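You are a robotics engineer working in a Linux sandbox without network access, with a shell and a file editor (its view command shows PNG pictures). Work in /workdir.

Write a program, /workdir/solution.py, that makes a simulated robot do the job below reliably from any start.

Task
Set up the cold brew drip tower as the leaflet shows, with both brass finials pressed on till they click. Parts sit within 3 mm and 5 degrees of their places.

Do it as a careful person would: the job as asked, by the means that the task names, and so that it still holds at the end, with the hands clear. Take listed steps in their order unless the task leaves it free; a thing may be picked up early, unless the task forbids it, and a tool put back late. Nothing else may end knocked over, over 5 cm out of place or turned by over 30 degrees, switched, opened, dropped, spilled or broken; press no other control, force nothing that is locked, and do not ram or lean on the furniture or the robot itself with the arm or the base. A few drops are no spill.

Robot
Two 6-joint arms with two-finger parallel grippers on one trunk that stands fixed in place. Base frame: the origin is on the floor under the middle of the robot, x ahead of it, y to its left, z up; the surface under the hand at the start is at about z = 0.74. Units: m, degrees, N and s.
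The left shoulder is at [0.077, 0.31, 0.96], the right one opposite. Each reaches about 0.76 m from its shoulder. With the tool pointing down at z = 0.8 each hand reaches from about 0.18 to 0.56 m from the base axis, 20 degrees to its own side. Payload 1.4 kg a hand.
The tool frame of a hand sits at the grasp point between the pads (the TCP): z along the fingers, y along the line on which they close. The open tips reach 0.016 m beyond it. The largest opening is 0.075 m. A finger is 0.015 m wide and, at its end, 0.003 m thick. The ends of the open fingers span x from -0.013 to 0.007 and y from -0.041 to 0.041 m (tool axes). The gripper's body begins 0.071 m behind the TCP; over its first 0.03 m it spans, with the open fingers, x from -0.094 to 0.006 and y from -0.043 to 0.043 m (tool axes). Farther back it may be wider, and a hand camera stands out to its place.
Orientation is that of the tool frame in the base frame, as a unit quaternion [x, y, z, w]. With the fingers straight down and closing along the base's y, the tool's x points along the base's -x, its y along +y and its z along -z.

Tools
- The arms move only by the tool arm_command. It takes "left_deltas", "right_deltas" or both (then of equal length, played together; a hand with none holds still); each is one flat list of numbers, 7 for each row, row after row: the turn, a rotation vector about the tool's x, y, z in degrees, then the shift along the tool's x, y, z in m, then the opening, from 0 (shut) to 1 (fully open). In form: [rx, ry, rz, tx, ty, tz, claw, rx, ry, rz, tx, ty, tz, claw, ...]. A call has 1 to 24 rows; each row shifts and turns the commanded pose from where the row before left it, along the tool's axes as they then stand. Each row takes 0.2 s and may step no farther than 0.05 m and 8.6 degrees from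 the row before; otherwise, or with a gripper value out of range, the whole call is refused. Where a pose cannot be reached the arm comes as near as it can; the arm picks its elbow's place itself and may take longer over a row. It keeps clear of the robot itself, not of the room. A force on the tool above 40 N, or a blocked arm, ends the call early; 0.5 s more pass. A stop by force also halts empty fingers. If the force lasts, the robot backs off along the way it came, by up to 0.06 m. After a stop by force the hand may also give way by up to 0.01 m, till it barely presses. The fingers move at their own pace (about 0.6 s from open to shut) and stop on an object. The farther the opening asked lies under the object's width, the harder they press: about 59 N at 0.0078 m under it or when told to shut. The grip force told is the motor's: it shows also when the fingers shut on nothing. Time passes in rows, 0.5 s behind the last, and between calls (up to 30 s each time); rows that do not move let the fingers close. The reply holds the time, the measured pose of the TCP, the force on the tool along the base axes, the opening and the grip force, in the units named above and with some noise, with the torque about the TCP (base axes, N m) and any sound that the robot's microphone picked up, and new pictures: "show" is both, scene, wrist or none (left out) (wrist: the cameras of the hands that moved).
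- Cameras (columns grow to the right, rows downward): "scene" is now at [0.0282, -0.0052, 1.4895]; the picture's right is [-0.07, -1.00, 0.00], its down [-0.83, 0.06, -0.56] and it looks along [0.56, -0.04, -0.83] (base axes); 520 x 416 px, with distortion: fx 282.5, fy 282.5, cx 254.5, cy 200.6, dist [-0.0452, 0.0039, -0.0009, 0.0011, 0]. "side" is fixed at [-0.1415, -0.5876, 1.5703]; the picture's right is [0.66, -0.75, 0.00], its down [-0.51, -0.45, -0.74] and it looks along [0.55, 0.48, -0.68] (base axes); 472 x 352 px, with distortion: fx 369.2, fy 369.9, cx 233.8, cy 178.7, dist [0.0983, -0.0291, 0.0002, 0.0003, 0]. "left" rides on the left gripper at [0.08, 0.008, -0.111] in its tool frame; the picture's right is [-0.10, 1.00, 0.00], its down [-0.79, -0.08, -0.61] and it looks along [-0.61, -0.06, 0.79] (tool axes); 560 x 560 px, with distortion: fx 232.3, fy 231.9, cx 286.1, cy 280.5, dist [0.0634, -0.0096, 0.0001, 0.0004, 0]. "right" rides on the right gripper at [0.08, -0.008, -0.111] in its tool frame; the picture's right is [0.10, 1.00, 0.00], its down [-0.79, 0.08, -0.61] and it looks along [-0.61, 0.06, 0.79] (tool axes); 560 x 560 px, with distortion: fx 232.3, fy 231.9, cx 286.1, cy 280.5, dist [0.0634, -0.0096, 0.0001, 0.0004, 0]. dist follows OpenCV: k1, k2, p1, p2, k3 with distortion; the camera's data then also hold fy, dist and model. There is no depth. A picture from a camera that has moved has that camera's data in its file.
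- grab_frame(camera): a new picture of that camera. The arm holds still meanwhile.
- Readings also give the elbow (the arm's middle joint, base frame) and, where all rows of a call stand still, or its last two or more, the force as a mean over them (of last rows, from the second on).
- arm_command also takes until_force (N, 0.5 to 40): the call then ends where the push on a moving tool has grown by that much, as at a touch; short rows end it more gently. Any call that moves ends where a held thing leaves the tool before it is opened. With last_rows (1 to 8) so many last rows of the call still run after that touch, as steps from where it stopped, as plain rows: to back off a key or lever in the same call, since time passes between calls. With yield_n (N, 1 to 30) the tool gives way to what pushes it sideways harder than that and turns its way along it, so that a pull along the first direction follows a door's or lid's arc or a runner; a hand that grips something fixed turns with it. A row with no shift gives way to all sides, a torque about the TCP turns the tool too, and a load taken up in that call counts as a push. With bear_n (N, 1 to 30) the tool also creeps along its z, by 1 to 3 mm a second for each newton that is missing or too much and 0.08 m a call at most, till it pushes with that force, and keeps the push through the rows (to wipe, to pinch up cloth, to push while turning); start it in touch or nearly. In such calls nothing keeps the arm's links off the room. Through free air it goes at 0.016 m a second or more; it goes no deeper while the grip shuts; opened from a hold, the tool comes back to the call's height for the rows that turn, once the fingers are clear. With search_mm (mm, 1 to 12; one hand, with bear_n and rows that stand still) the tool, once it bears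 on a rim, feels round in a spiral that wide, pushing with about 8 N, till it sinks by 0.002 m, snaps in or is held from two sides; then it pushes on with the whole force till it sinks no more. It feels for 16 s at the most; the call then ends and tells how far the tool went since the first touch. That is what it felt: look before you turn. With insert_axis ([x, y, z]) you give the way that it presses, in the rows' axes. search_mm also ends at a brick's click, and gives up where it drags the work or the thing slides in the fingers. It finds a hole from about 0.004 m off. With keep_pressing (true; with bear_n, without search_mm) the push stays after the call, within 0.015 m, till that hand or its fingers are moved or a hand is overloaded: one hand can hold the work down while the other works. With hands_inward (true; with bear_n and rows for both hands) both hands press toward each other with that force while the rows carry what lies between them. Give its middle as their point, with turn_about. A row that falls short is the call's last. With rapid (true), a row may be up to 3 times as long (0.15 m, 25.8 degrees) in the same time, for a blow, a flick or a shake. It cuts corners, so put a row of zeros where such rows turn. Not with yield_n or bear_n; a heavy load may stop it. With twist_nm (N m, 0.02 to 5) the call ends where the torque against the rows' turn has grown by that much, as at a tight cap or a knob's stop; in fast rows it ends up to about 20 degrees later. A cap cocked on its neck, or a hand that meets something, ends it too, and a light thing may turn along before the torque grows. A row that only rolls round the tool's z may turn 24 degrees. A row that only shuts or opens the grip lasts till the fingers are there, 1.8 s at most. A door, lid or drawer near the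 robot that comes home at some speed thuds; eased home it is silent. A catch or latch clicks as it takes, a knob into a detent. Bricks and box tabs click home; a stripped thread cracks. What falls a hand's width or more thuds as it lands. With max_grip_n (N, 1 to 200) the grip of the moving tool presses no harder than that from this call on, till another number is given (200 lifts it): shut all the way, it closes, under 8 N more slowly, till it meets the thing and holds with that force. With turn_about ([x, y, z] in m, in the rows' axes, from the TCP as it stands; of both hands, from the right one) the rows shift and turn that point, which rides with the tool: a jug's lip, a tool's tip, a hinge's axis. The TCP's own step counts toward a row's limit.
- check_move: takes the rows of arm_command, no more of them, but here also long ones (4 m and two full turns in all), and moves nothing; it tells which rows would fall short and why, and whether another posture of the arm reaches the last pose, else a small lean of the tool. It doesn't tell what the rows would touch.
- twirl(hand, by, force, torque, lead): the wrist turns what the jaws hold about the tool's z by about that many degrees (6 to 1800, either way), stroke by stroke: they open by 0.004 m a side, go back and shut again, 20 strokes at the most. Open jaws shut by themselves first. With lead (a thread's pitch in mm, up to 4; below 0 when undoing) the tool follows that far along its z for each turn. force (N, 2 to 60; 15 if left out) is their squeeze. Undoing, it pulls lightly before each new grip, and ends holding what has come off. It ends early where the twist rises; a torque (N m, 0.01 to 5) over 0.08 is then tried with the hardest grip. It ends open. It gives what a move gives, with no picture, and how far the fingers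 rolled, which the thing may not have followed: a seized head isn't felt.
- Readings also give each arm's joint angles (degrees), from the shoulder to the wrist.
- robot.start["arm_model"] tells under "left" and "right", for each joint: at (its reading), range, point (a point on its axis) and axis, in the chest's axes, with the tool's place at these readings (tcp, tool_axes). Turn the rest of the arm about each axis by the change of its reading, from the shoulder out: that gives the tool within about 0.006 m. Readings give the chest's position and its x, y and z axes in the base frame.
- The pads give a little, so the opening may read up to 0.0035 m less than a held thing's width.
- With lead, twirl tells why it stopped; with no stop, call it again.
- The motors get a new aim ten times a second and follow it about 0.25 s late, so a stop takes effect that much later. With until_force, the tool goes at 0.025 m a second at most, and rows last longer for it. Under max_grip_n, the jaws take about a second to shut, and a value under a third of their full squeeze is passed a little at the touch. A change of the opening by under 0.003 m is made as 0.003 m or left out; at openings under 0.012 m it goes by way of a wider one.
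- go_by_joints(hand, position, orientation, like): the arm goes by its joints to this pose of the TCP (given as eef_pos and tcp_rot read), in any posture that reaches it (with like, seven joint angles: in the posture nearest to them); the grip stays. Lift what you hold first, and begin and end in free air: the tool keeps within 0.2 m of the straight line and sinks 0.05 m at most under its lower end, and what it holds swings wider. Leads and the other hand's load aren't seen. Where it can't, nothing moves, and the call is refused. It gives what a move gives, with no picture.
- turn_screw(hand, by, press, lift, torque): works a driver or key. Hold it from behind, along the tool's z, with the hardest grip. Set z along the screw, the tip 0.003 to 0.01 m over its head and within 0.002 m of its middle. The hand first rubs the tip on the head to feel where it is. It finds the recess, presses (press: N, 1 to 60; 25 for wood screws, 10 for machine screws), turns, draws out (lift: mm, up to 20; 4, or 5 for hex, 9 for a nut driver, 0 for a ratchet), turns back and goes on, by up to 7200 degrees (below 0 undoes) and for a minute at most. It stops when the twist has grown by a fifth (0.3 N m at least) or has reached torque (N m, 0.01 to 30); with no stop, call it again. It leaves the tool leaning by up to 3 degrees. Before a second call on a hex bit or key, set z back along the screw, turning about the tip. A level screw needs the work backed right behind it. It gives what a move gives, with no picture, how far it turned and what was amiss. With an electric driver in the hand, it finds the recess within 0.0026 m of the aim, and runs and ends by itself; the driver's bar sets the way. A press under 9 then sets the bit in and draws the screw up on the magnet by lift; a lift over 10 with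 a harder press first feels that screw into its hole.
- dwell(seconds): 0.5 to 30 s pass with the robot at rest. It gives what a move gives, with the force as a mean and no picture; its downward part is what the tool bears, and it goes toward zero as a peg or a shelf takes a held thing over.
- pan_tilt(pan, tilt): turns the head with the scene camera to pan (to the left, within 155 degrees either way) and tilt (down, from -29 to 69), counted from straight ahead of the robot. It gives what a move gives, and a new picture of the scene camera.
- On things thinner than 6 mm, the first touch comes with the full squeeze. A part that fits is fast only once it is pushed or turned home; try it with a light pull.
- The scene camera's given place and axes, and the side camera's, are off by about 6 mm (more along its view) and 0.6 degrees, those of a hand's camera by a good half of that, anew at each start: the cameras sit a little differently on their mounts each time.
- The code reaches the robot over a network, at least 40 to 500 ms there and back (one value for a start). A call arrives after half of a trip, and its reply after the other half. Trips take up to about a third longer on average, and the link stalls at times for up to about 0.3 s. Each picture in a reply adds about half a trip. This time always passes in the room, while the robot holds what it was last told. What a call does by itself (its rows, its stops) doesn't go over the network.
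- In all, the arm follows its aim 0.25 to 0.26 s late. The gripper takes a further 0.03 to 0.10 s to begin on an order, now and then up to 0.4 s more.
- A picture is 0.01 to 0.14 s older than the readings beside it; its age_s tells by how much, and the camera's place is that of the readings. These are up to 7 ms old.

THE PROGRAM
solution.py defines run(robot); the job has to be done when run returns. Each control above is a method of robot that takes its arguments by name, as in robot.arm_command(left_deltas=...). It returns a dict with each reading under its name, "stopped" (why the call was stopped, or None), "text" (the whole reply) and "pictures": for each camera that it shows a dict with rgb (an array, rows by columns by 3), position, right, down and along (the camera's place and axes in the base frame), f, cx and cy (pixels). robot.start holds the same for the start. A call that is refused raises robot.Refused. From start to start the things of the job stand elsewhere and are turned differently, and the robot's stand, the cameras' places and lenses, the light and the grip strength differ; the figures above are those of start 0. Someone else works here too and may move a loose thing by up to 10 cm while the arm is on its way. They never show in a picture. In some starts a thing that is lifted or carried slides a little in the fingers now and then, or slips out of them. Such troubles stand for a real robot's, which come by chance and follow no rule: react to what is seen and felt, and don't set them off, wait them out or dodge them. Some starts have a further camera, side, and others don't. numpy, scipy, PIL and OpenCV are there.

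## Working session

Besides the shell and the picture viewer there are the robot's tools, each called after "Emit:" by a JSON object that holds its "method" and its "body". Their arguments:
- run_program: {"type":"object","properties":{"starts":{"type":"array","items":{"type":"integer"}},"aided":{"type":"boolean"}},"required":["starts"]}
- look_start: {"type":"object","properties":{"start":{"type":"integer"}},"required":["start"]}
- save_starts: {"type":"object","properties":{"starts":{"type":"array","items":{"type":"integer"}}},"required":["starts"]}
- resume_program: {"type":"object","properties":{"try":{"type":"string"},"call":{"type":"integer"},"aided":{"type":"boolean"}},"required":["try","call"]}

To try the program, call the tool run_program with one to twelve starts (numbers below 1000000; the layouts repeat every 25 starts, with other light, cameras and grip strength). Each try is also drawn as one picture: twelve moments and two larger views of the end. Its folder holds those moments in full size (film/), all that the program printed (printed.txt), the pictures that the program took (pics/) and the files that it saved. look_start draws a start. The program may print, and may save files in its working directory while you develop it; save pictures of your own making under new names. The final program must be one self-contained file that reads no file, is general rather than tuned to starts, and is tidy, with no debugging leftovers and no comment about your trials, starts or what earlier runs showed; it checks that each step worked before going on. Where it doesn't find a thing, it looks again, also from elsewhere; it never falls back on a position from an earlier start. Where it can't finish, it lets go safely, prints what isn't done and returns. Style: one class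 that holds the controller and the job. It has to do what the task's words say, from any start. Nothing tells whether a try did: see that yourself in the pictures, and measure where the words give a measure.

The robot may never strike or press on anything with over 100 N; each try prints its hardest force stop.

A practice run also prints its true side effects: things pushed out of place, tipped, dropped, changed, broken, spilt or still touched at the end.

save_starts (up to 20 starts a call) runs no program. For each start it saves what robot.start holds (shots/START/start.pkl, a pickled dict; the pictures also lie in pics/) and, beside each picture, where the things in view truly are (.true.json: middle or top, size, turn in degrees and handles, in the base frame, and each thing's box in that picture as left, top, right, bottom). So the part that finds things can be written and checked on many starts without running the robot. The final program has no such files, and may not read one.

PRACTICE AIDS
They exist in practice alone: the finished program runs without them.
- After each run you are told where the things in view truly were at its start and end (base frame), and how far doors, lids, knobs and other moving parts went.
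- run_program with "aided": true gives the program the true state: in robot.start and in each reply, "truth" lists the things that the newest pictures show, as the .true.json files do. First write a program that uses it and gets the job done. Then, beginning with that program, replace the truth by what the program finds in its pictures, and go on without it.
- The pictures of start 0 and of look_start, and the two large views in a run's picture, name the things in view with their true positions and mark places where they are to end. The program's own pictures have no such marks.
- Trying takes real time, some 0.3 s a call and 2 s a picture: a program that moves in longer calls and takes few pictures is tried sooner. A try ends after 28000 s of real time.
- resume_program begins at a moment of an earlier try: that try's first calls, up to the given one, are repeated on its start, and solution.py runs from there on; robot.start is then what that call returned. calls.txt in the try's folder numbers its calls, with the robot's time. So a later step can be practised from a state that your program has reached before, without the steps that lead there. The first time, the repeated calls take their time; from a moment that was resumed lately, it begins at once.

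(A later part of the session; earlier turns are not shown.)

```bash
cd /workdir; cat dev/main.py
```

```text
"""Sets up the cold brew drip tower.

Every thing on the table has a known shape. Its place is found by laying that shape's edges over the
pictures; the same fit tells where the hand truly is, and how a part sits between the fingers.
Shapes are written in mm, everything else is in m and radians unless it says otherwise.
"""
from types import SimpleNamespace

import cv2
import numpy as np
from scipy.spatial.transform import Rotation

MM = 1e-3
DEG = np.pi / 180
UP = np.array([0.0, 0.0, 1.0])
TABLE = 0.74
HANDS = ("left", "right")


# ---------------------------------------------------------------- poses

def pose(p=(0, 0, 0), R=None):
    T = np.eye(4)
    T[:3, 3] = p
    if R is not None:
        T[:3, :3] = R
    return T


def turn(vector):
    return cv2.Rodrigues(np.asarray(vector, float))[0]


def inv(T):
    return pose(-T[:3, :3].T @ T[:3, 3], T[:3, :3].T)


def apply(T, points):
    return np.asarray(points) @ T[:3, :3].T + T[:3, 3]


def exp6(twist):
    return pose(twist[:3], turn(twist[3:]))


def log6(T):
    return np.r_[T[:3, 3], Rotation.from_matrix(T[:3, :3]).as_rotvec()]


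def adjoint(T):
    """Carries a small twist from the frame T into the frame that T is given in."""
    R = T[:3, :3]
    return np.block([[R, np.cross(T[:3, 3], R.T).T], [np.zeros((3, 3)), R]])


def shifted(T, offset):
    return pose(T[:3, 3] + offset, T[:3, :3])


def between(A, B, share):
    twist = log6(inv(A) @ B)
    return A @ exp6(twist * share)


def spread(xy, z, tilt, yaw):
    """How far a pose may be off, from mm and degrees."""
    return np.diag([xy * MM, xy * MM, z * MM, tilt * DEG, tilt * DEG, yaw * DEG])


def heading_of(T):
    return np.arctan2(-T[0, 1], T[1, 1])


def tilt_of(T):
    return np.arccos(np.clip(T[2, 2], -1, 1))


def tool_axes(heading, pitch):
    """Fingers leaning by pitch from straight down toward heading, closing along a level line."""
    return turn(UP * heading) @ turn([0, -pitch, 0]) @ np.diag([-1.0, 1.0, -1.0])


def node(name, local, parent=None, shape=None, **more):
    return SimpleNamespace(name=name, local=local, parent=parent, shape=shape, **more)


def world(n):
    return n.local if n.parent is None else world(n.parent) @ n.local


def lineage(n):
    return [] if n is None else [n.name] + lineage(n.parent)


def attach(n, parent):
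    T = world(n)
    n.parent = parent
    n.local = T if parent is None else inv(world(parent)) @ T


# ---------------------------------------------------------------- shapes

# Where a level outline shows as an edge: on the side near the eye or far from it, as the top or bottom
# edge of a wall, only from above or below, or only as the part of a top that stands against what is behind.
NEAR, FAR, TOP, BOTTOM, ABOVE, BELOW, SKYLINE, ALWAYS = range(8)


def circle(r, y=0, x=0, n=48):
    angle = np.arange(n) * 2 * np.pi / n
    return np.c_[np.cos(angle), np.sin(angle)] * r + [x, y]


def hull(*discs):
    points = np.vstack([circle(r, y, x, 96) for x, y, r in discs])
    return cv2.convexHull(points.astype(np.float32))[:, 0].astype(float)


def rounded(length, width, r):
    return hull(*[(i * (length / 2 - r), j * (width / 2 - r), r) for i in (-1, 1) for j in (-1, 1)])


def make_shape(loops=(), flanks=(), cones=(), glass=(), slabs=(), wire=()):
    """loops: level outlines (outline, z, where seen). flanks: round walls whose sides show as edges.
    cones, glass: the round solids (r0, z0, r1, z1, x, y). slabs: flat solids (outline, z0, z1, hole).
    wire: a line that always shows."""
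    rows = []
    for line, z, seen in loops:
        line = np.vstack([line, line[:1]])
        run = np.r_[0, np.cumsum(np.linalg.norm(np.diff(line, axis=0), axis=1))]
        n = int(max(24, run[-1]))
        at = (np.arange(n) + 0.5) * run[-1] / n
        xy = np.c_[np.interp(at, run, line[:, 0]), np.interp(at, run, line[:, 1])]
        along = np.roll(xy, -1, 0) - np.roll(xy, 1, 0)
        along /= np.linalg.norm(along, axis=1)[:, None]
        rows.append(np.c_[xy, np.full(n, z), along, np.zeros(n), np.full(n, run[-1] / n), np.full(n, seen)])
    for a, b in zip(wire[:-1], wire[1:]):
        length = np.linalg.norm(b - a)
        n = int(2 * length)
        at = (np.arange(n)[:, None] + 0.5) / n
        rows.append(np.c_[a + at * (b - a), np.tile([*(b - a) / length, length / n, ALWAYS], (n, 1))])
    rows = np.vstack(rows)
    flanks, cones, glass = [[np.array(c + (0,) * (6 - len(c))) * MM for c in group]
                            for group in (flanks, cones, glass)]
    planes = []
    for line, z0, z1, hole in slabs:
        line = cv2.approxPolyDP(line.astype(np.float32), 0.6, True)[:, 0].astype(float)
        side = np.roll(line, -1, 0) - line
        normal = np.c_[side[:, 1], -side[:, 0], np.zeros(len(side))] / np.linalg.norm(side, axis=1)[:, None]
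        reach = np.r_[np.sum(normal[:, :2] * line, 1), z1, -z0] - 0.5
        planes.append((np.vstack([normal, UP, -UP]), reach * MM, hole * MM))
    skin = [rows[::12, :3] * MM]
    for r0, z0, r1, z1, x, y in cones + glass:
        for t in np.linspace(0, 1, int((z1 - z0) / 0.015) + 2):
            skin.append(np.c_[circle(r0 + t * (r1 - r0), y, x, 10), np.full(10, z0 + t * (z1 - z0))])
    skin = np.vstack(skin)
    centre = (skin.min(0) + skin.max(0)) / 2
    return SimpleNamespace(points=rows[:, :3] * MM, along=rows[:, 3:6], length=rows[:, 6] * MM, seen=rows[:, 7],
                           flanks=flanks, cones=cones, glass=glass, slabs=planes, skin=skin, centre=centre,
                           radius=np.linalg.norm(skin - centre, axis=1).max() + 0.004)


def pillar_shape(h):
    return make_shape(
        loops=[(circle(11.9), 0, BOTTOM), (circle(12), 12, NEAR), (circle(11.95), h, TOP),
               (circle(3.7), h + 21.8, SKYLINE)],
        flanks=[(11.85, 0, 11.85, h), (4.88, h, 4.88, h + 20)], cones=[(12, 0, 12, h), (5, h, 5, h + 21)])


PEGS = (-75, 75)
PLATE = hull((0, 0, 42), *[(0, y, 17) for y in PEGS])
BOARD = rounded(123, 198, 3)
SHAPES = {
    "base": make_shape(
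        loops=[(rounded(124.2, 199.2, 3), 3.3, NEAR), (BOARD, 21.3, FAR), (circle(41), 22, NEAR),
               (circle(38.8), 29, FAR), (circle(41), 28.6, NEAR), (circle(36.7), 22, FAR)]
        + [(circle(4.8, y), 22, NEAR) for y in PEGS] + [(circle(3.4, y), 35.9, SKYLINE) for y in PEGS],
        flanks=[(4.85, 22, 4.85, 34, 0, y) for y in PEGS], cones=[(5, 22, 5, 35, 0, y) for y in PEGS],
        slabs=[(BOARD, 3, 21.5, 0)]),
    "frame tray": make_shape(
        loops=[(rounded(301, 261, 12), 1.3, NEAR), (rounded(300, 260, 12), 9.2, FAR)],
        slabs=[(rounded(300, 260, 12), 0, 4, 0)]),
    "glass tray": make_shape(
        loops=[(rounded(259, 259, 12), 1, NEAR), (rounded(260, 260, 12), 9.5, FAR), (circle(31.8, 75, 75), 4, NEAR)],
        flanks=[(31.8, 4, 31.8, 44, 75, 75)], cones=[(32, 4, 32, 44, 75, 75)],
        slabs=[(rounded(260, 260, 12), 0, 4, 0)]),
    "long pillar": pillar_shape(115),
    "short pillar": pillar_shape(90),
    "plate": make_shape(
        loops=[(PLATE, 0, BOTTOM), (PLATE, 10, TOP), (circle(26.15), 10, ABOVE), (circle(26.3), 0, FAR),
               (circle(26.15), 0, BELOW)] + [(circle(5.4, y), 10, ABOVE) for y in PEGS],
        slabs=[(PLATE, 0, 10, 26)]),
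    "carafe": make_shape(
        loops=[(circle(23.1), 63, NEAR), (circle(23.1), 79.7, NEAR), (circle(21), 84.8, SKYLINE)],
        flanks=[(23.1, 63, 23.1, 79), (35.5, 4, 35.5, 38)],
        glass=[(36, 0, 36, 42), (36, 42, 22, 62), (23, 62, 23, 85)]),
    "grounds chamber": make_shape(
        loops=[(circle(29.5), 47.8, NEAR), (circle(29.4), 56.1, NEAR), (circle(29), 59.5, SKYLINE)],
        flanks=[(29.6, 48, 29.6, 56), (29.2, 25, 29.2, 48), (25.3, 2, 25.3, 22)],
        glass=[(25, 0, 25, 24), (29, 24, 29, 60)]),
    "water chamber": make_shape(
        loops=[(circle(29.6), 103, NEAR), (circle(29.7), 111.5, NEAR), (circle(29), 114.5, SKYLINE)],
        flanks=[(29.5, 103, 29.5, 111), (29, 42, 29, 103)],
        glass=[(6, 0, 6, 15), (25, 15, 25, 38), (29, 38, 29, 115)]),
    "filter": make_shape(
        loops=[(circle(21), 3.6, ABOVE), (circle(6.3), 62.6, BOTTOM), (circle(6.5), 78.3, SKYLINE)],
        flanks=[(7.1, 64, 7.1, 77), (1.7, 4, 1.7, 62)], cones=[(7, 63, 7, 79), (21, 0, 21, 3.5)]),
    "lid": make_shape(
        loops=[(circle(29.5), 7.5, BOTTOM), (circle(29.6), 13.2, SKYLINE), (circle(8.5), 15, NEAR),
               (circle(7.4), 32.7, SKYLINE)],
        flanks=[(8.6, 15, 8.6, 31)], cones=[(8.6, 15, 8.6, 32), (30, 8, 30, 13), (24, 0, 24, 8)]),
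    "finial": make_shape(
        loops=[(circle(10.8), 0, BOTTOM), (circle(3), 28.6, SKYLINE)],
        flanks=[(10.85, 0, 10.85, 17), (10.85, 17, 9.3, 23.5), (9.3, 23.5, 6, 27.2)],
        cones=[(11, 0, 11, 18), (11, 18, 6, 28)]),
}
FINGER_OUTLINE = np.array([(-36.9, 0, -29.1), (-7.2, 0, 13.9), (5.3, 0, 14.7), (6.3, 2.4, 14.4),
                           (6.5, 7.15, -12.7), (7.9, 22.6, -54.1)])
FINGER_CORNERS = np.array([(-7, 0, 15), (6, 0, 15), (-7, 3, 15), (6, 3, 15), (7, 0, -62), (7, 27, -62),
                           (8, 23, -53), (-58, 0, -58), (-58, 26, -58)]) * MM

# The parts as they come in their trays: kind, tray, place in the tray.
KIT = [("long pillar", "frame tray", (115, 90, 4)), ("long pillar", "frame tray", (115, 30, 4)),
       ("short pillar", "frame tray", (115, -30, 4)), ("short pillar", "frame tray", (115, -90, 4)),
       ("plate", "frame tray", (-95, 0, 16)), ("plate", "frame tray", (20, 0, 16)),
       ("carafe", "glass tray", (75, -45, 4)), ("grounds chamber", "glass tray", (-20, 80, 4)),
       ("filter", "glass tray", (-20, -5, 4)), ("water chamber", "glass tray", (75, 75, 6)),
       ("lid", "glass tray", (-20, -88, 4)), ("finial", "glass tray", (-95, 40, 4)),
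       ("finial", "glass tray", (-95, -40, 4))]

# The leaflet's steps: kind, and the place of its foot on the base (y, z).
STEPS = [("carafe", 0, 22), ("long pillar", -75, 22), ("long pillar", 75, 22), ("plate", 0, 137),
         ("grounds chamber", 0, 124), ("filter", 0, 127), ("short pillar", -75, 147), ("short pillar", 75, 147),
         ("plate", 0, 237), ("finial", 75, 247), ("finial", -75, 247), ("water chamber", 0, 209), ("lid", 0, 317)]


def handling(width, heights, ahead, pitch, depth, gap):
    """width: across the grip. heights: of the grip above the foot, best first. ahead: of the grip from the TCP.
    pitch: the best lean of the fingers (degrees). depth: how far the part goes onto its seat. gap: opening to come by."""
    return SimpleNamespace(width=width * MM, heights=np.array(heights) * MM, ahead=ahead * MM, pitch=pitch * DEG,
                           depth=depth * MM, gap=gap * MM)


HANDLING = {
    "carafe": handling(46, [74], 5, 40, 7, 72),
    "long pillar": handling(24, [70, 85], 0, 45, 14, 46),
    "short pillar": handling(24, [58, 70], 0, 45, 12, 46),
    "plate": handling(67, [5.5], 5, 30, 22, 75),
    "grounds chamber": handling(59, [50], 0, 40, 23, 75),
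    "filter": handling(14, [71], 7, 40, 57, 36),
    "finial": handling(22, [13], 7, 35, 12, 44),
    "water chamber": handling(59, [100], 0, 50, 38, 75),
    "lid": handling(17, [26.5], 7, 40, 7, 40),
}


def visible_edges(shape, eye):
    """Points, directions and lengths of the edges that face an eye given in the shape's frame."""
    sight = eye - shape.points
    facing = (sight[:, 0] * shape.along[:, 1] - sight[:, 1] * shape.along[:, 0]) \
        / np.linalg.norm(sight[:, :2], axis=1).clip(1e-6)
    above = sight[:, 2] > 0
    shows = np.choose(shape.seen.astype(int), [
        facing > 0.05, (facing < -0.05) & above, above | (facing > 0), ~above | (facing > 0), above, ~above,
        (facing < 0) == above, True])
    points, along, length = [shape.points[shows]], [shape.along[shows]], [shape.length[shows]]
    for r0, z0, r1, z1, x, y in shape.flanks:
        e = eye - [x, y, 0]
        graze = (r0 + (r1 - r0) * (e[2] - z0) / (z1 - z0)) / max(np.hypot(*e[:2]), 1e-6)
        if abs(graze) >= 1:
            continue
        size = np.hypot(r1 - r0, z1 - z0)
        n = int(max(2, size / MM))
        at = (np.arange(n)[:, None] + 0.5) / n
        for side in (-1, 1):
            angle = np.arctan2(e[1], e[0]) + side * np.arccos(graze)
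            out = np.array([np.cos(angle), np.sin(angle), 0])
            a, b = out * r0 + [x, y, z0], out * r1 + [x, y, z1]
            points.append(a + at * (b - a))
            along.append(np.tile(side * (b - a) / size, (n, 1)))
            length.append(np.full(n, size / n))
    return np.concatenate(points), np.concatenate(along), np.concatenate(length)


def hidden_by(shape, eye, points, own):
    """Which points the shape hides from the eye, all in the shape's frame."""
    ray = points - eye
    end = 1 - MM / np.linalg.norm(ray, axis=1)
    rise = np.where(np.abs(ray[:, 2]) < 1e-9, 1e-9, ray[:, 2])
    hidden = np.zeros(len(points), bool)
    grow = -0.4 * MM if own else 0.0
    for r0, z0, r1, z1, x, y in shape.cones + ([] if own else shape.glass):
        a, b = (z0 - grow - eye[2]) / rise, (z1 + grow - eye[2]) / rise
        first, last = np.maximum(np.minimum(a, b), 0), np.minimum(np.maximum(a, b), end)
        slope = (r1 - r0) / (z1 - z0)
        r, dr, e = r0 + grow + slope * (eye[2] - z0), slope * rise, eye[:2] - [x, y]
        A, B, C = ray[:, 0] ** 2 + ray[:, 1] ** 2 - dr ** 2, ray[:, :2] @ e - r * dr, e @ e - r * r
        nearest = np.clip(-B / np.where(np.abs(A) < 1e-12, 1e-12, A), first, last)
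        hidden |= (first < last) & (np.minimum.reduce([A * t * t + 2 * B * t + C for t in (first, last, nearest)]) < 0)
    for normals, reach, hole in shape.slabs:
        speed = ray @ normals.T
        speed = np.where(np.abs(speed) < 1e-9, 1e-9, speed)
        t = (reach - normals @ eye) / speed
        first = np.where(speed < 0, t, 0).max(1).clip(0)
        last = np.minimum(np.where(speed > 0, t, 1).min(1), end)
        widest = np.maximum(*[np.linalg.norm(eye[:2] + u[:, None] * ray[:, :2], axis=1) for u in (first, last)])
        hidden |= (first < last) & (widest > hole + 0.3 * MM)
    return hidden


def distance_to(shape, points):
    """Distance of points in the shape's frame from its solids; below zero inside."""
    best = np.full(points.shape[:-1], np.inf)
    height = points[..., 2]
    parts = []
    for r0, z0, r1, z1, x, y in shape.cones + shape.glass:
        r = r0 + (r1 - r0) * np.clip((height - z0) / (z1 - z0), 0, 1)
        parts.append((np.hypot(points[..., 0] - x, points[..., 1] - y) - r, np.maximum(z0 - height, height - z1)))
    for normals, reach, hole in shape.slabs:
        beyond = points @ normals.T - reach
        aside = beyond[..., :-2].max(-1)
        if hole:
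            aside = np.maximum(aside, hole - np.hypot(points[..., 0], points[..., 1]))
        parts.append((aside, beyond[..., -2:].max(-1)))
    for aside, beyond in parts:
        best = np.minimum(best, np.hypot(aside.clip(0), beyond.clip(0)) + np.maximum(aside, beyond).clip(None, 0))
    return best


def gripper_balls(opening):
    """The hand as balls in the tool frame (x, y, z, radius): the fingers, and all behind them."""
< truncated lines 331-337 >
... in (-69, -92)]
    body += [(-44, 0, z, 33) for z in range(-115, -260, -25)] + [(-100, 0, -165, 40), (86, 0, -119, 23)]
    body += [(x, 0, -122, 6) for x in range(0, 70, 10)]
    return np.array(fingers) * MM, np.array(body) * MM


# ---------------------------------------------------------------- pictures

def make_view(picture, camera):
    height, width = picture["rgb"].shape[:2]
    return SimpleNamespace(
        camera=camera, image=picture["rgb"].astype(np.float32), size=np.array([width, height]),
        focal=np.array([picture["f"], picture.get("fy", picture["f"])]),
        middle=np.array([picture["cx"], picture["cy"]]), dist=np.asarray(picture.get("dist", np.zeros(5)), float),
        free=np.ones((height, width), np.uint8), responses={})


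def camera_pose(picture):
    u, _, v = np.linalg.svd(np.c_[picture["right"], picture["down"], picture["along"]])
    return pose(picture["position"], u @ v)


def pixels(view, points):
    """Pixels of points in the camera's frame."""
    depth = np.maximum(points[..., 2], 1e-3)
    x, y = points[..., 0] / depth, points[..., 1] / depth
    k1, k2, p1, p2, k3 = view.dist
    r2 = x * x + y * y
    q = np.minimum(r2, 3.5)
    gain = 1 + q * (k1 + q * (k2 + q * k3))
    return np.stack([x * gain + 2 * p1 * x * y + p2 * (r2 + 2 * x * x),
                     y * gain + p1 * (r2 + 2 * y * y) + 2 * p2 * x * y], -1) * view.focal + view.middle


def usable(view, uv):
    """Whether pixels lie in the picture and clear of the robot, and their whole-number places."""
    inside = (uv[..., 0] > 3) & (uv[..., 0] < view.size[0] - 4) & (uv[..., 1] > 3) & (uv[..., 1] < view.size[1] - 4)
    whole = np.where(inside[..., None], uv, 0).round().astype(int)
    return inside & (view.free[whole[..., 1], whole[..., 0]] > 0), whole


def mask_own_gripper(view, opening):
    blocked = np.zeros_like(view.free)
    solids = [(FINGER_CORNERS + [0, opening / 2, 0]) * [1, side, 1] for side in (-1, 1)]
    half = max(0.043, opening / 2 + 0.027)
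    solids.append([(x, y, z) for x in (0.008, -0.094) for y in (-half, half) for z in (-0.061, -0.11)])
    solids.append([(x, y, z) for x in (-0.012, -0.07) for y in (-0.03, 0.03) for z in (-0.1, -0.17)])
    for corners in solids:
        uv = pixels(view, apply(inv(view.camera.local), corners)).clip(-2000, 2000)
        cv2.fillConvexPoly(blocked, cv2.convexHull(uv.round().astype(np.int32)), 1)
    view.free = 1 - cv2.dilate(blocked, np.ones((5, 5), np.uint8))


def edge_samples(view, things, blockers, spacing):
    """For each thing, evenly spaced points on those of its edges that the picture should show."""
    camera = world(view.camera)
    eye = camera[:3, 3]
    solids = [(b, world(b)) for b in blockers]
    found = []
    for thing in things:
        T = world(thing)
        points, along, length = visible_edges(thing.shape, apply(inv(T), eye))
        M = inv(camera) @ T
        seen = apply(M, points)
        uv = pixels(view, seen)
        step = pixels(view, seen + along @ M[:3, :3].T * 1e-4) - uv
        speed = np.linalg.norm(step, axis=1).clip(1e-9)
        count = np.floor(np.cumsum(np.minimum(speed * length / 1e-4 / spacing, 1)))
        keep = np.flatnonzero((np.diff(count, prepend=0) > 0) & (seen[:, 2] > 0.02) & usable(view, uv)[0])
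        places = apply(T, points[keep])
        rays = (places - eye) / np.linalg.norm(places - eye, axis=1)[:, None]
        clear = np.ones(len(keep), bool)
        for blocker, B in solids:
            centre = apply(B, blocker.shape.centre) - eye
            near = clear & (centre @ centre - (rays @ centre) ** 2 < blocker.shape.radius ** 2)
            if near.any():
                back = inv(B)
                clear[near] = ~hidden_by(blocker.shape, apply(back, eye), apply(back, places[near]), blocker is thing)
        keep = keep[clear]
        if len(keep):
            found.append(SimpleNamespace(view=view, thing=thing, points=points[keep], along=along[keep], uv=uv[keep],
                                         normal=np.c_[-step[keep, 1], step[keep, 0]] / speed[keep, None]))
    return found


def find_edges(samples, reach):
    """Notes the colour steps across each sample: how far off they lie and how clear they are."""
    offsets = np.arange(-reach - 2, reach + 2.01, 0.5)
    across = samples.uv[:, None] + offsets[:, None] * samples.normal[:, None]
    aside = samples.normal[:, None, ::-1] * [1, -1]
    colours = sum(cv2.remap(samples.view.image, (across + k * aside).astype(np.float32), None, cv2.INTER_CUBIC,
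                            borderMode=cv2.BORDER_REPLICATE) for k in (-1.2, 0, 1.2)) / 3
    colours = (colours[:, :-2] + 2 * colours[:, 1:-1] + colours[:, 2:]) / 4
    step = np.linalg.norm(colours[:, 3:] - colours[:, :-3], axis=2) / 1.5
    level = (colours[:, 4:-1] + colours[:, 1:-4]).mean(2) / 2
    a, b, c = step[:, :-2], step[:, 1:-1], step[:, 2:]
    contrast = b / (2.5 + 0.03 * level)
    peak = (b > a) & (b >= c) & (contrast > 0.7)
    samples.offsets = np.where(peak, offsets[3:-4] + 0.25 + 0.25 * (a - c) / np.minimum(a - 2 * b + c, -1e-6), 0)
    samples.clarity = np.where(peak, contrast ** 2 / (contrast ** 2 + 4), 0)


def edge_equations(samples, loose, scale):
    """Misfit of the samples in pixels, its weights, and how it changes with each loose node."""
    view = samples.view
    places = apply(world(samples.thing), samples.points)
    camera = world(view.camera)
    seen = apply(inv(camera), places)
    uv = pixels(view, seen)
    misfit = samples.offsets - np.sum((uv - samples.uv) * samples.normal, 1)[:, None]
    likely = samples.clarity * np.exp(-0.5 * (misfit / scale) ** 2)
    best = np.arange(len(uv)), likely.argmax(1)
    samples.match = likely[best]
    weight = likely[best] / (likely.sum(1) + 0.15) * np.sqrt(samples.clarity[best]) / max(scale, 0.7) ** 2
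    pull = np.stack([np.sum((pixels(view, seen + 1e-5 * axis) - uv) * samples.normal, 1) / 1e-5
                     for axis in np.eye(3)], 1) @ camera[:3, :3].T
    moved, moving = lineage(samples.thing), lineage(view.camera)
    columns, slopes = [], []
    for k, (n, leeway, _) in enumerate(loose):
        sign = (n.name in moved) - (n.name in moving)
        if sign:
            T = world(n)
            slopes.append(sign * np.c_[pull @ T[:3, :3], np.cross(places - T[:3, 3], pull) @ T[:3, :3]] @ leeway)
            columns += range(6 * k, 6 * k + 6)
    return misfit[best], weight, columns, np.hstack(slopes) if slopes else np.zeros((len(uv), 0))


def fit(views, things, loose, blockers=None, scales=(3, 2, 1.3, 0.9)):
    """Moves the loose nodes (node, leeway, expected pose) till the things' edges lie on the pictures' edges.
    Returns each thing's match (0 to 1) with its number of samples, and each loose node's covariance."""
    leeways = [np.linalg.inv(leeway + 1e-8 * np.eye(6)) for _, leeway, _ in loose]
    for scale in scales:
        groups = [s for view in views for s in edge_samples(view, things, blockers or things, 3.0)]
        for samples in groups:
            find_edges(samples, np.ceil(2.5 * scale + 1))
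        for _ in range(3):
            H = np.eye(6 * len(loose))
            g = -np.concatenate([back @ log6(inv(expected) @ n.local) for (n, _, expected), back in zip(loose, leeways)])
            for samples in groups:
                misfit, weight, columns, slopes = edge_equations(samples, loose, scale)
                H[np.ix_(columns, columns)] += slopes.T @ (slopes * weight[:, None])
                g[columns] += slopes.T @ (weight * misfit)
            step = np.linalg.solve(H, g).reshape(-1, 6)
            for (n, leeway, _), change in zip(loose, step):
                n.local = n.local @ exp6(leeway @ change)
    result = SimpleNamespace(match={}, count={}, doubt={}, groups=groups)
    for thing in things:
        matches = np.concatenate([s.match for s in groups if s.thing is thing] + [[]])
        result.count[thing.name] = len(matches)
        result.match[thing.name] = matches.sum() / max(len(matches), 1)
    result.total = sum(result.match[name] * count for name, count in result.count.items())
    result.mean = result.total / max(sum(result.count.values()), 1)
    covariance = np.linalg.inv(H)
    for k, (n, leeway, _) in enumerate(loose):
        result.doubt[n.name] = leeway @ covariance[6 * k:6 * k + 6, 6 * k:6 * k + 6] @ leeway.T
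    return result


def edge_response(view, blur):
    """For twelve directions, how near each pixel is to an edge across that direction."""
    if blur not in view.responses:
        smooth = cv2.GaussianBlur(np.log(view.image + 40), (0, 0), 0.9)
        gx, gy = cv2.Sobel(smooth, -1, 1, 0) / 8, cv2.Sobel(smooth, -1, 0, 1) / 8
        xx, xy, yy = (gx * gx).sum(2), (gx * gy).sum(2), (gy * gy).sum(2)
        angle = 0.5 * np.arctan2(2 * xy, xx - yy)
        strength = (xx + yy) / (xx + yy + 0.06 ** 2) * view.free
        disc = cv2.getStructuringElement(cv2.MORPH_ELLIPSE, (2 * blur + 1, 2 * blur + 1))
        view.responses[blur] = np.stack([
            cv2.GaussianBlur(cv2.dilate(strength * np.cos(angle - k * np.pi / 12) ** 16, disc), (0, 0), 0.6 * blur)
            for k in range(12)])
    return view.responses[blur]


def guesses(view, things, n, leeway, tries=2000, keep=4, blur=3):
    """The poses of a node, within its leeway, at which the things' edges agree best with the picture."""
    groups = edge_samples(view, things, things, 6.0)
    if not groups:
        return [n.local]
    T = world(n)
    ends = [np.vstack([apply(inv(T) @ world(s.thing), s.points + reach * s.along) for s in groups])
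            for reach in (0, 1e-3)]
    chosen = np.linspace(0, len(ends[0]) - 1, min(len(ends[0]), 250)).astype(int)
    ends = np.stack(ends)[:, None, chosen]
    response = edge_response(view, blur)
    to_camera = inv(world(view.camera)) @ T
    moves_camera = n.name in lineage(view.camera)

    def agreement(draws):
        twist = draws @ leeway.T
        R = Rotation.from_rotvec(twist[:, 3:]).as_matrix()
        moved = (ends - twist[:, None, :3]) @ R if moves_camera else ends @ R.transpose(0, 2, 1) + twist[:, None, :3]
        uv, beside = pixels(view, apply(to_camera, moved))
        way = beside - uv
        bins = np.round(np.arctan2(way[..., 0], -way[..., 1]) * 12 / np.pi).astype(int) % 12
        good, whole = usable(view, uv)
        return np.where(good, response[bins, whole[..., 1], whole[..., 0]], 0.15).mean(1) - 0.002 * (draws ** 2).sum(1)

    random = np.random.default_rng(0)
    used = np.abs(leeway).sum(0) > 1e-6
    draws = random.normal(size=(tries, 6)) * used
    draws[0] = 0
    scores = np.concatenate([agreement(part) for part in np.array_split(draws, tries // 1000 + 1)])
    for shrink in (0.25, 0.1, 0.04):
        best = draws[np.argsort(-scores)[:30]]
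        draws = np.vstack([best, np.repeat(best, 15, 0) + random.normal(size=(450, 6)) * used * shrink])
        scores = agreement(draws)
    distinct = []
    for draw in draws[np.argsort(-scores)[:150]]:
        if all(np.linalg.norm(draw - other) > 0.3 for other in distinct):
            distinct.append(draw)
    return [n.local @ exp6(leeway @ draw) for draw in distinct[:keep]]


def locate(view, things, n, leeway, blockers=None, **search):
    """Puts a node at the pose that fits best of all within its leeway."""
    expected, best = n.local, None
    for guess in guesses(view, things, n, leeway, **search):
        n.local = guess
        result = fit([view], things, [(n, 2 * leeway, expected)], blockers, scales=(2.5, 1.5, 0.9))
        result.worth = result.total / (sum(result.count.values()) + 20)
        if best is None or result.worth > best.worth:
            best, best.local = result, n.local
    n.local = best.local
    return best


# ---------------------------------------------------------------- the arms

JOINT_LIMITS = np.array([(-148, 148), (-88, 118), (2, 175), (-88, 88), (2, 178), (-118, 118)]) * DEG
UPPER_ARM, FOREARM, WRIST, HAND, CRANK, ELBOW_BEND = 0.264, 0.2523, 0.074, 0.166, 0.044, 13.77 * DEG


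def side_of(hand):
    return 1 if hand == "left" else -1


def arm_foot(hand):
    return np.array([0.06, 0.3 * side_of(hand), 0.96])


def bearing(hand, point):
    return np.arctan2(*(point - arm_foot(hand))[1::-1])


def posture(hand, T):
    """The arm at a tool pose: a point and the axis of each joint, and the room left to the nearest limit."""
    x, z = T[:3, 0], T[:3, 2]
    wrist = T[:3, 3] - CRANK * x - HAND * z
    swing = bearing(hand, wrist)
    out, across = np.array([np.cos(swing), np.sin(swing), 0]), np.array([-np.sin(swing), np.cos(swing), 0])
    lean = np.arctan2(z @ out, z[2]) % (2 * np.pi)
    shoulder = arm_foot(hand) + 0.02 * out
    bend = wrist - WRIST * (np.sin(lean) * out + np.cos(lean) * UP)
    r, h = (bend - shoulder) @ out, (bend - shoulder)[2]
    elbow = np.arccos(np.clip((r * r + h * h - UPPER_ARM ** 2 - FOREARM ** 2) / (2 * UPPER_ARM * FOREARM), -1, 1))
    lift = np.arctan2(r, h) - np.arctan2(FOREARM * np.sin(elbow), UPPER_ARM + FOREARM * np.cos(elbow))
    yaw_axis = np.cos(lean) * out - np.sin(lean) * UP
    roll = np.arctan2(x @ np.cross(z, yaw_axis), x @ yaw_axis)
    angles = np.array([swing, lift, elbow + ELBOW_BEND, lean - lift - elbow - ELBOW_BEND,
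                       np.arccos(np.clip(z @ across, -1, 1)), roll])
    room = min(np.min(angles - JOINT_LIMITS[:, 0]), np.min(JOINT_LIMITS[:, 1] - angles),
               (UPPER_ARM + FOREARM - np.hypot(r, h)) * DEG / (2 * MM))
    points = [arm_foot(hand), shoulder, shoulder + UPPER_ARM * (np.sin(lift) * out + np.cos(lift) * UP), bend,
              wrist, wrist]
    return SimpleNamespace(points=np.array(points), axes=np.array([UP, across, across, across, yaw_axis, z]),
                           room=room, across=across)


def error_terms(hand, T):
    """How the true tool pose may differ from a reading T, one column for each cause at its usual size:
    joint zeros, sag under weight, a shift of the measured room, and the camera's mount."""
    arm = posture(hand, T)
    R, p = T[:3, :3], T[:3, 3]
    joints = np.r_[(np.cross(arm.axes, p - arm.points) @ R).T, (arm.axes @ R).T]
    weights = [(10, arm.points[1:3].mean(0), 1), (10, arm.points[2:4].mean(0), 2), (5, arm.points[4], 3),
               (7, apply(T, [-0.04, 0, -0.1]), 5)]
    torque = np.array([sum(w * np.cross(UP, at - arm.points[j]) @ arm.axes[j] for w, at, last in weights if last >= j)
                       for j in range(6)])
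    room = adjoint(inv(T) @ pose([0.45, 0, TABLE])) @ spread(8, 3, 0.1, 0.6)
    return np.hstack([joints * 2.5 * DEG, joints * torque * 0.15 * DEG, room, spread(1, 1, 0.3, 0.3)])


LOCAL_ERROR = spread(0.8, 0.8, 0.15, 0.15) ** 2
CHANCE_ERROR = spread(0.5, 0.5, 0.08, 0.08) ** 2


def likeness(A, B):
    """Near 1 for tool poses in which the arm errs alike, falling to 0 with their distance."""
    return np.exp(-np.sum((A[:3, 3] - B[:3, 3]) ** 2) / 0.15 ** 2 - np.sum((A[:3, :3] - B[:3, :3]) ** 2) / 0.7 ** 2)
```

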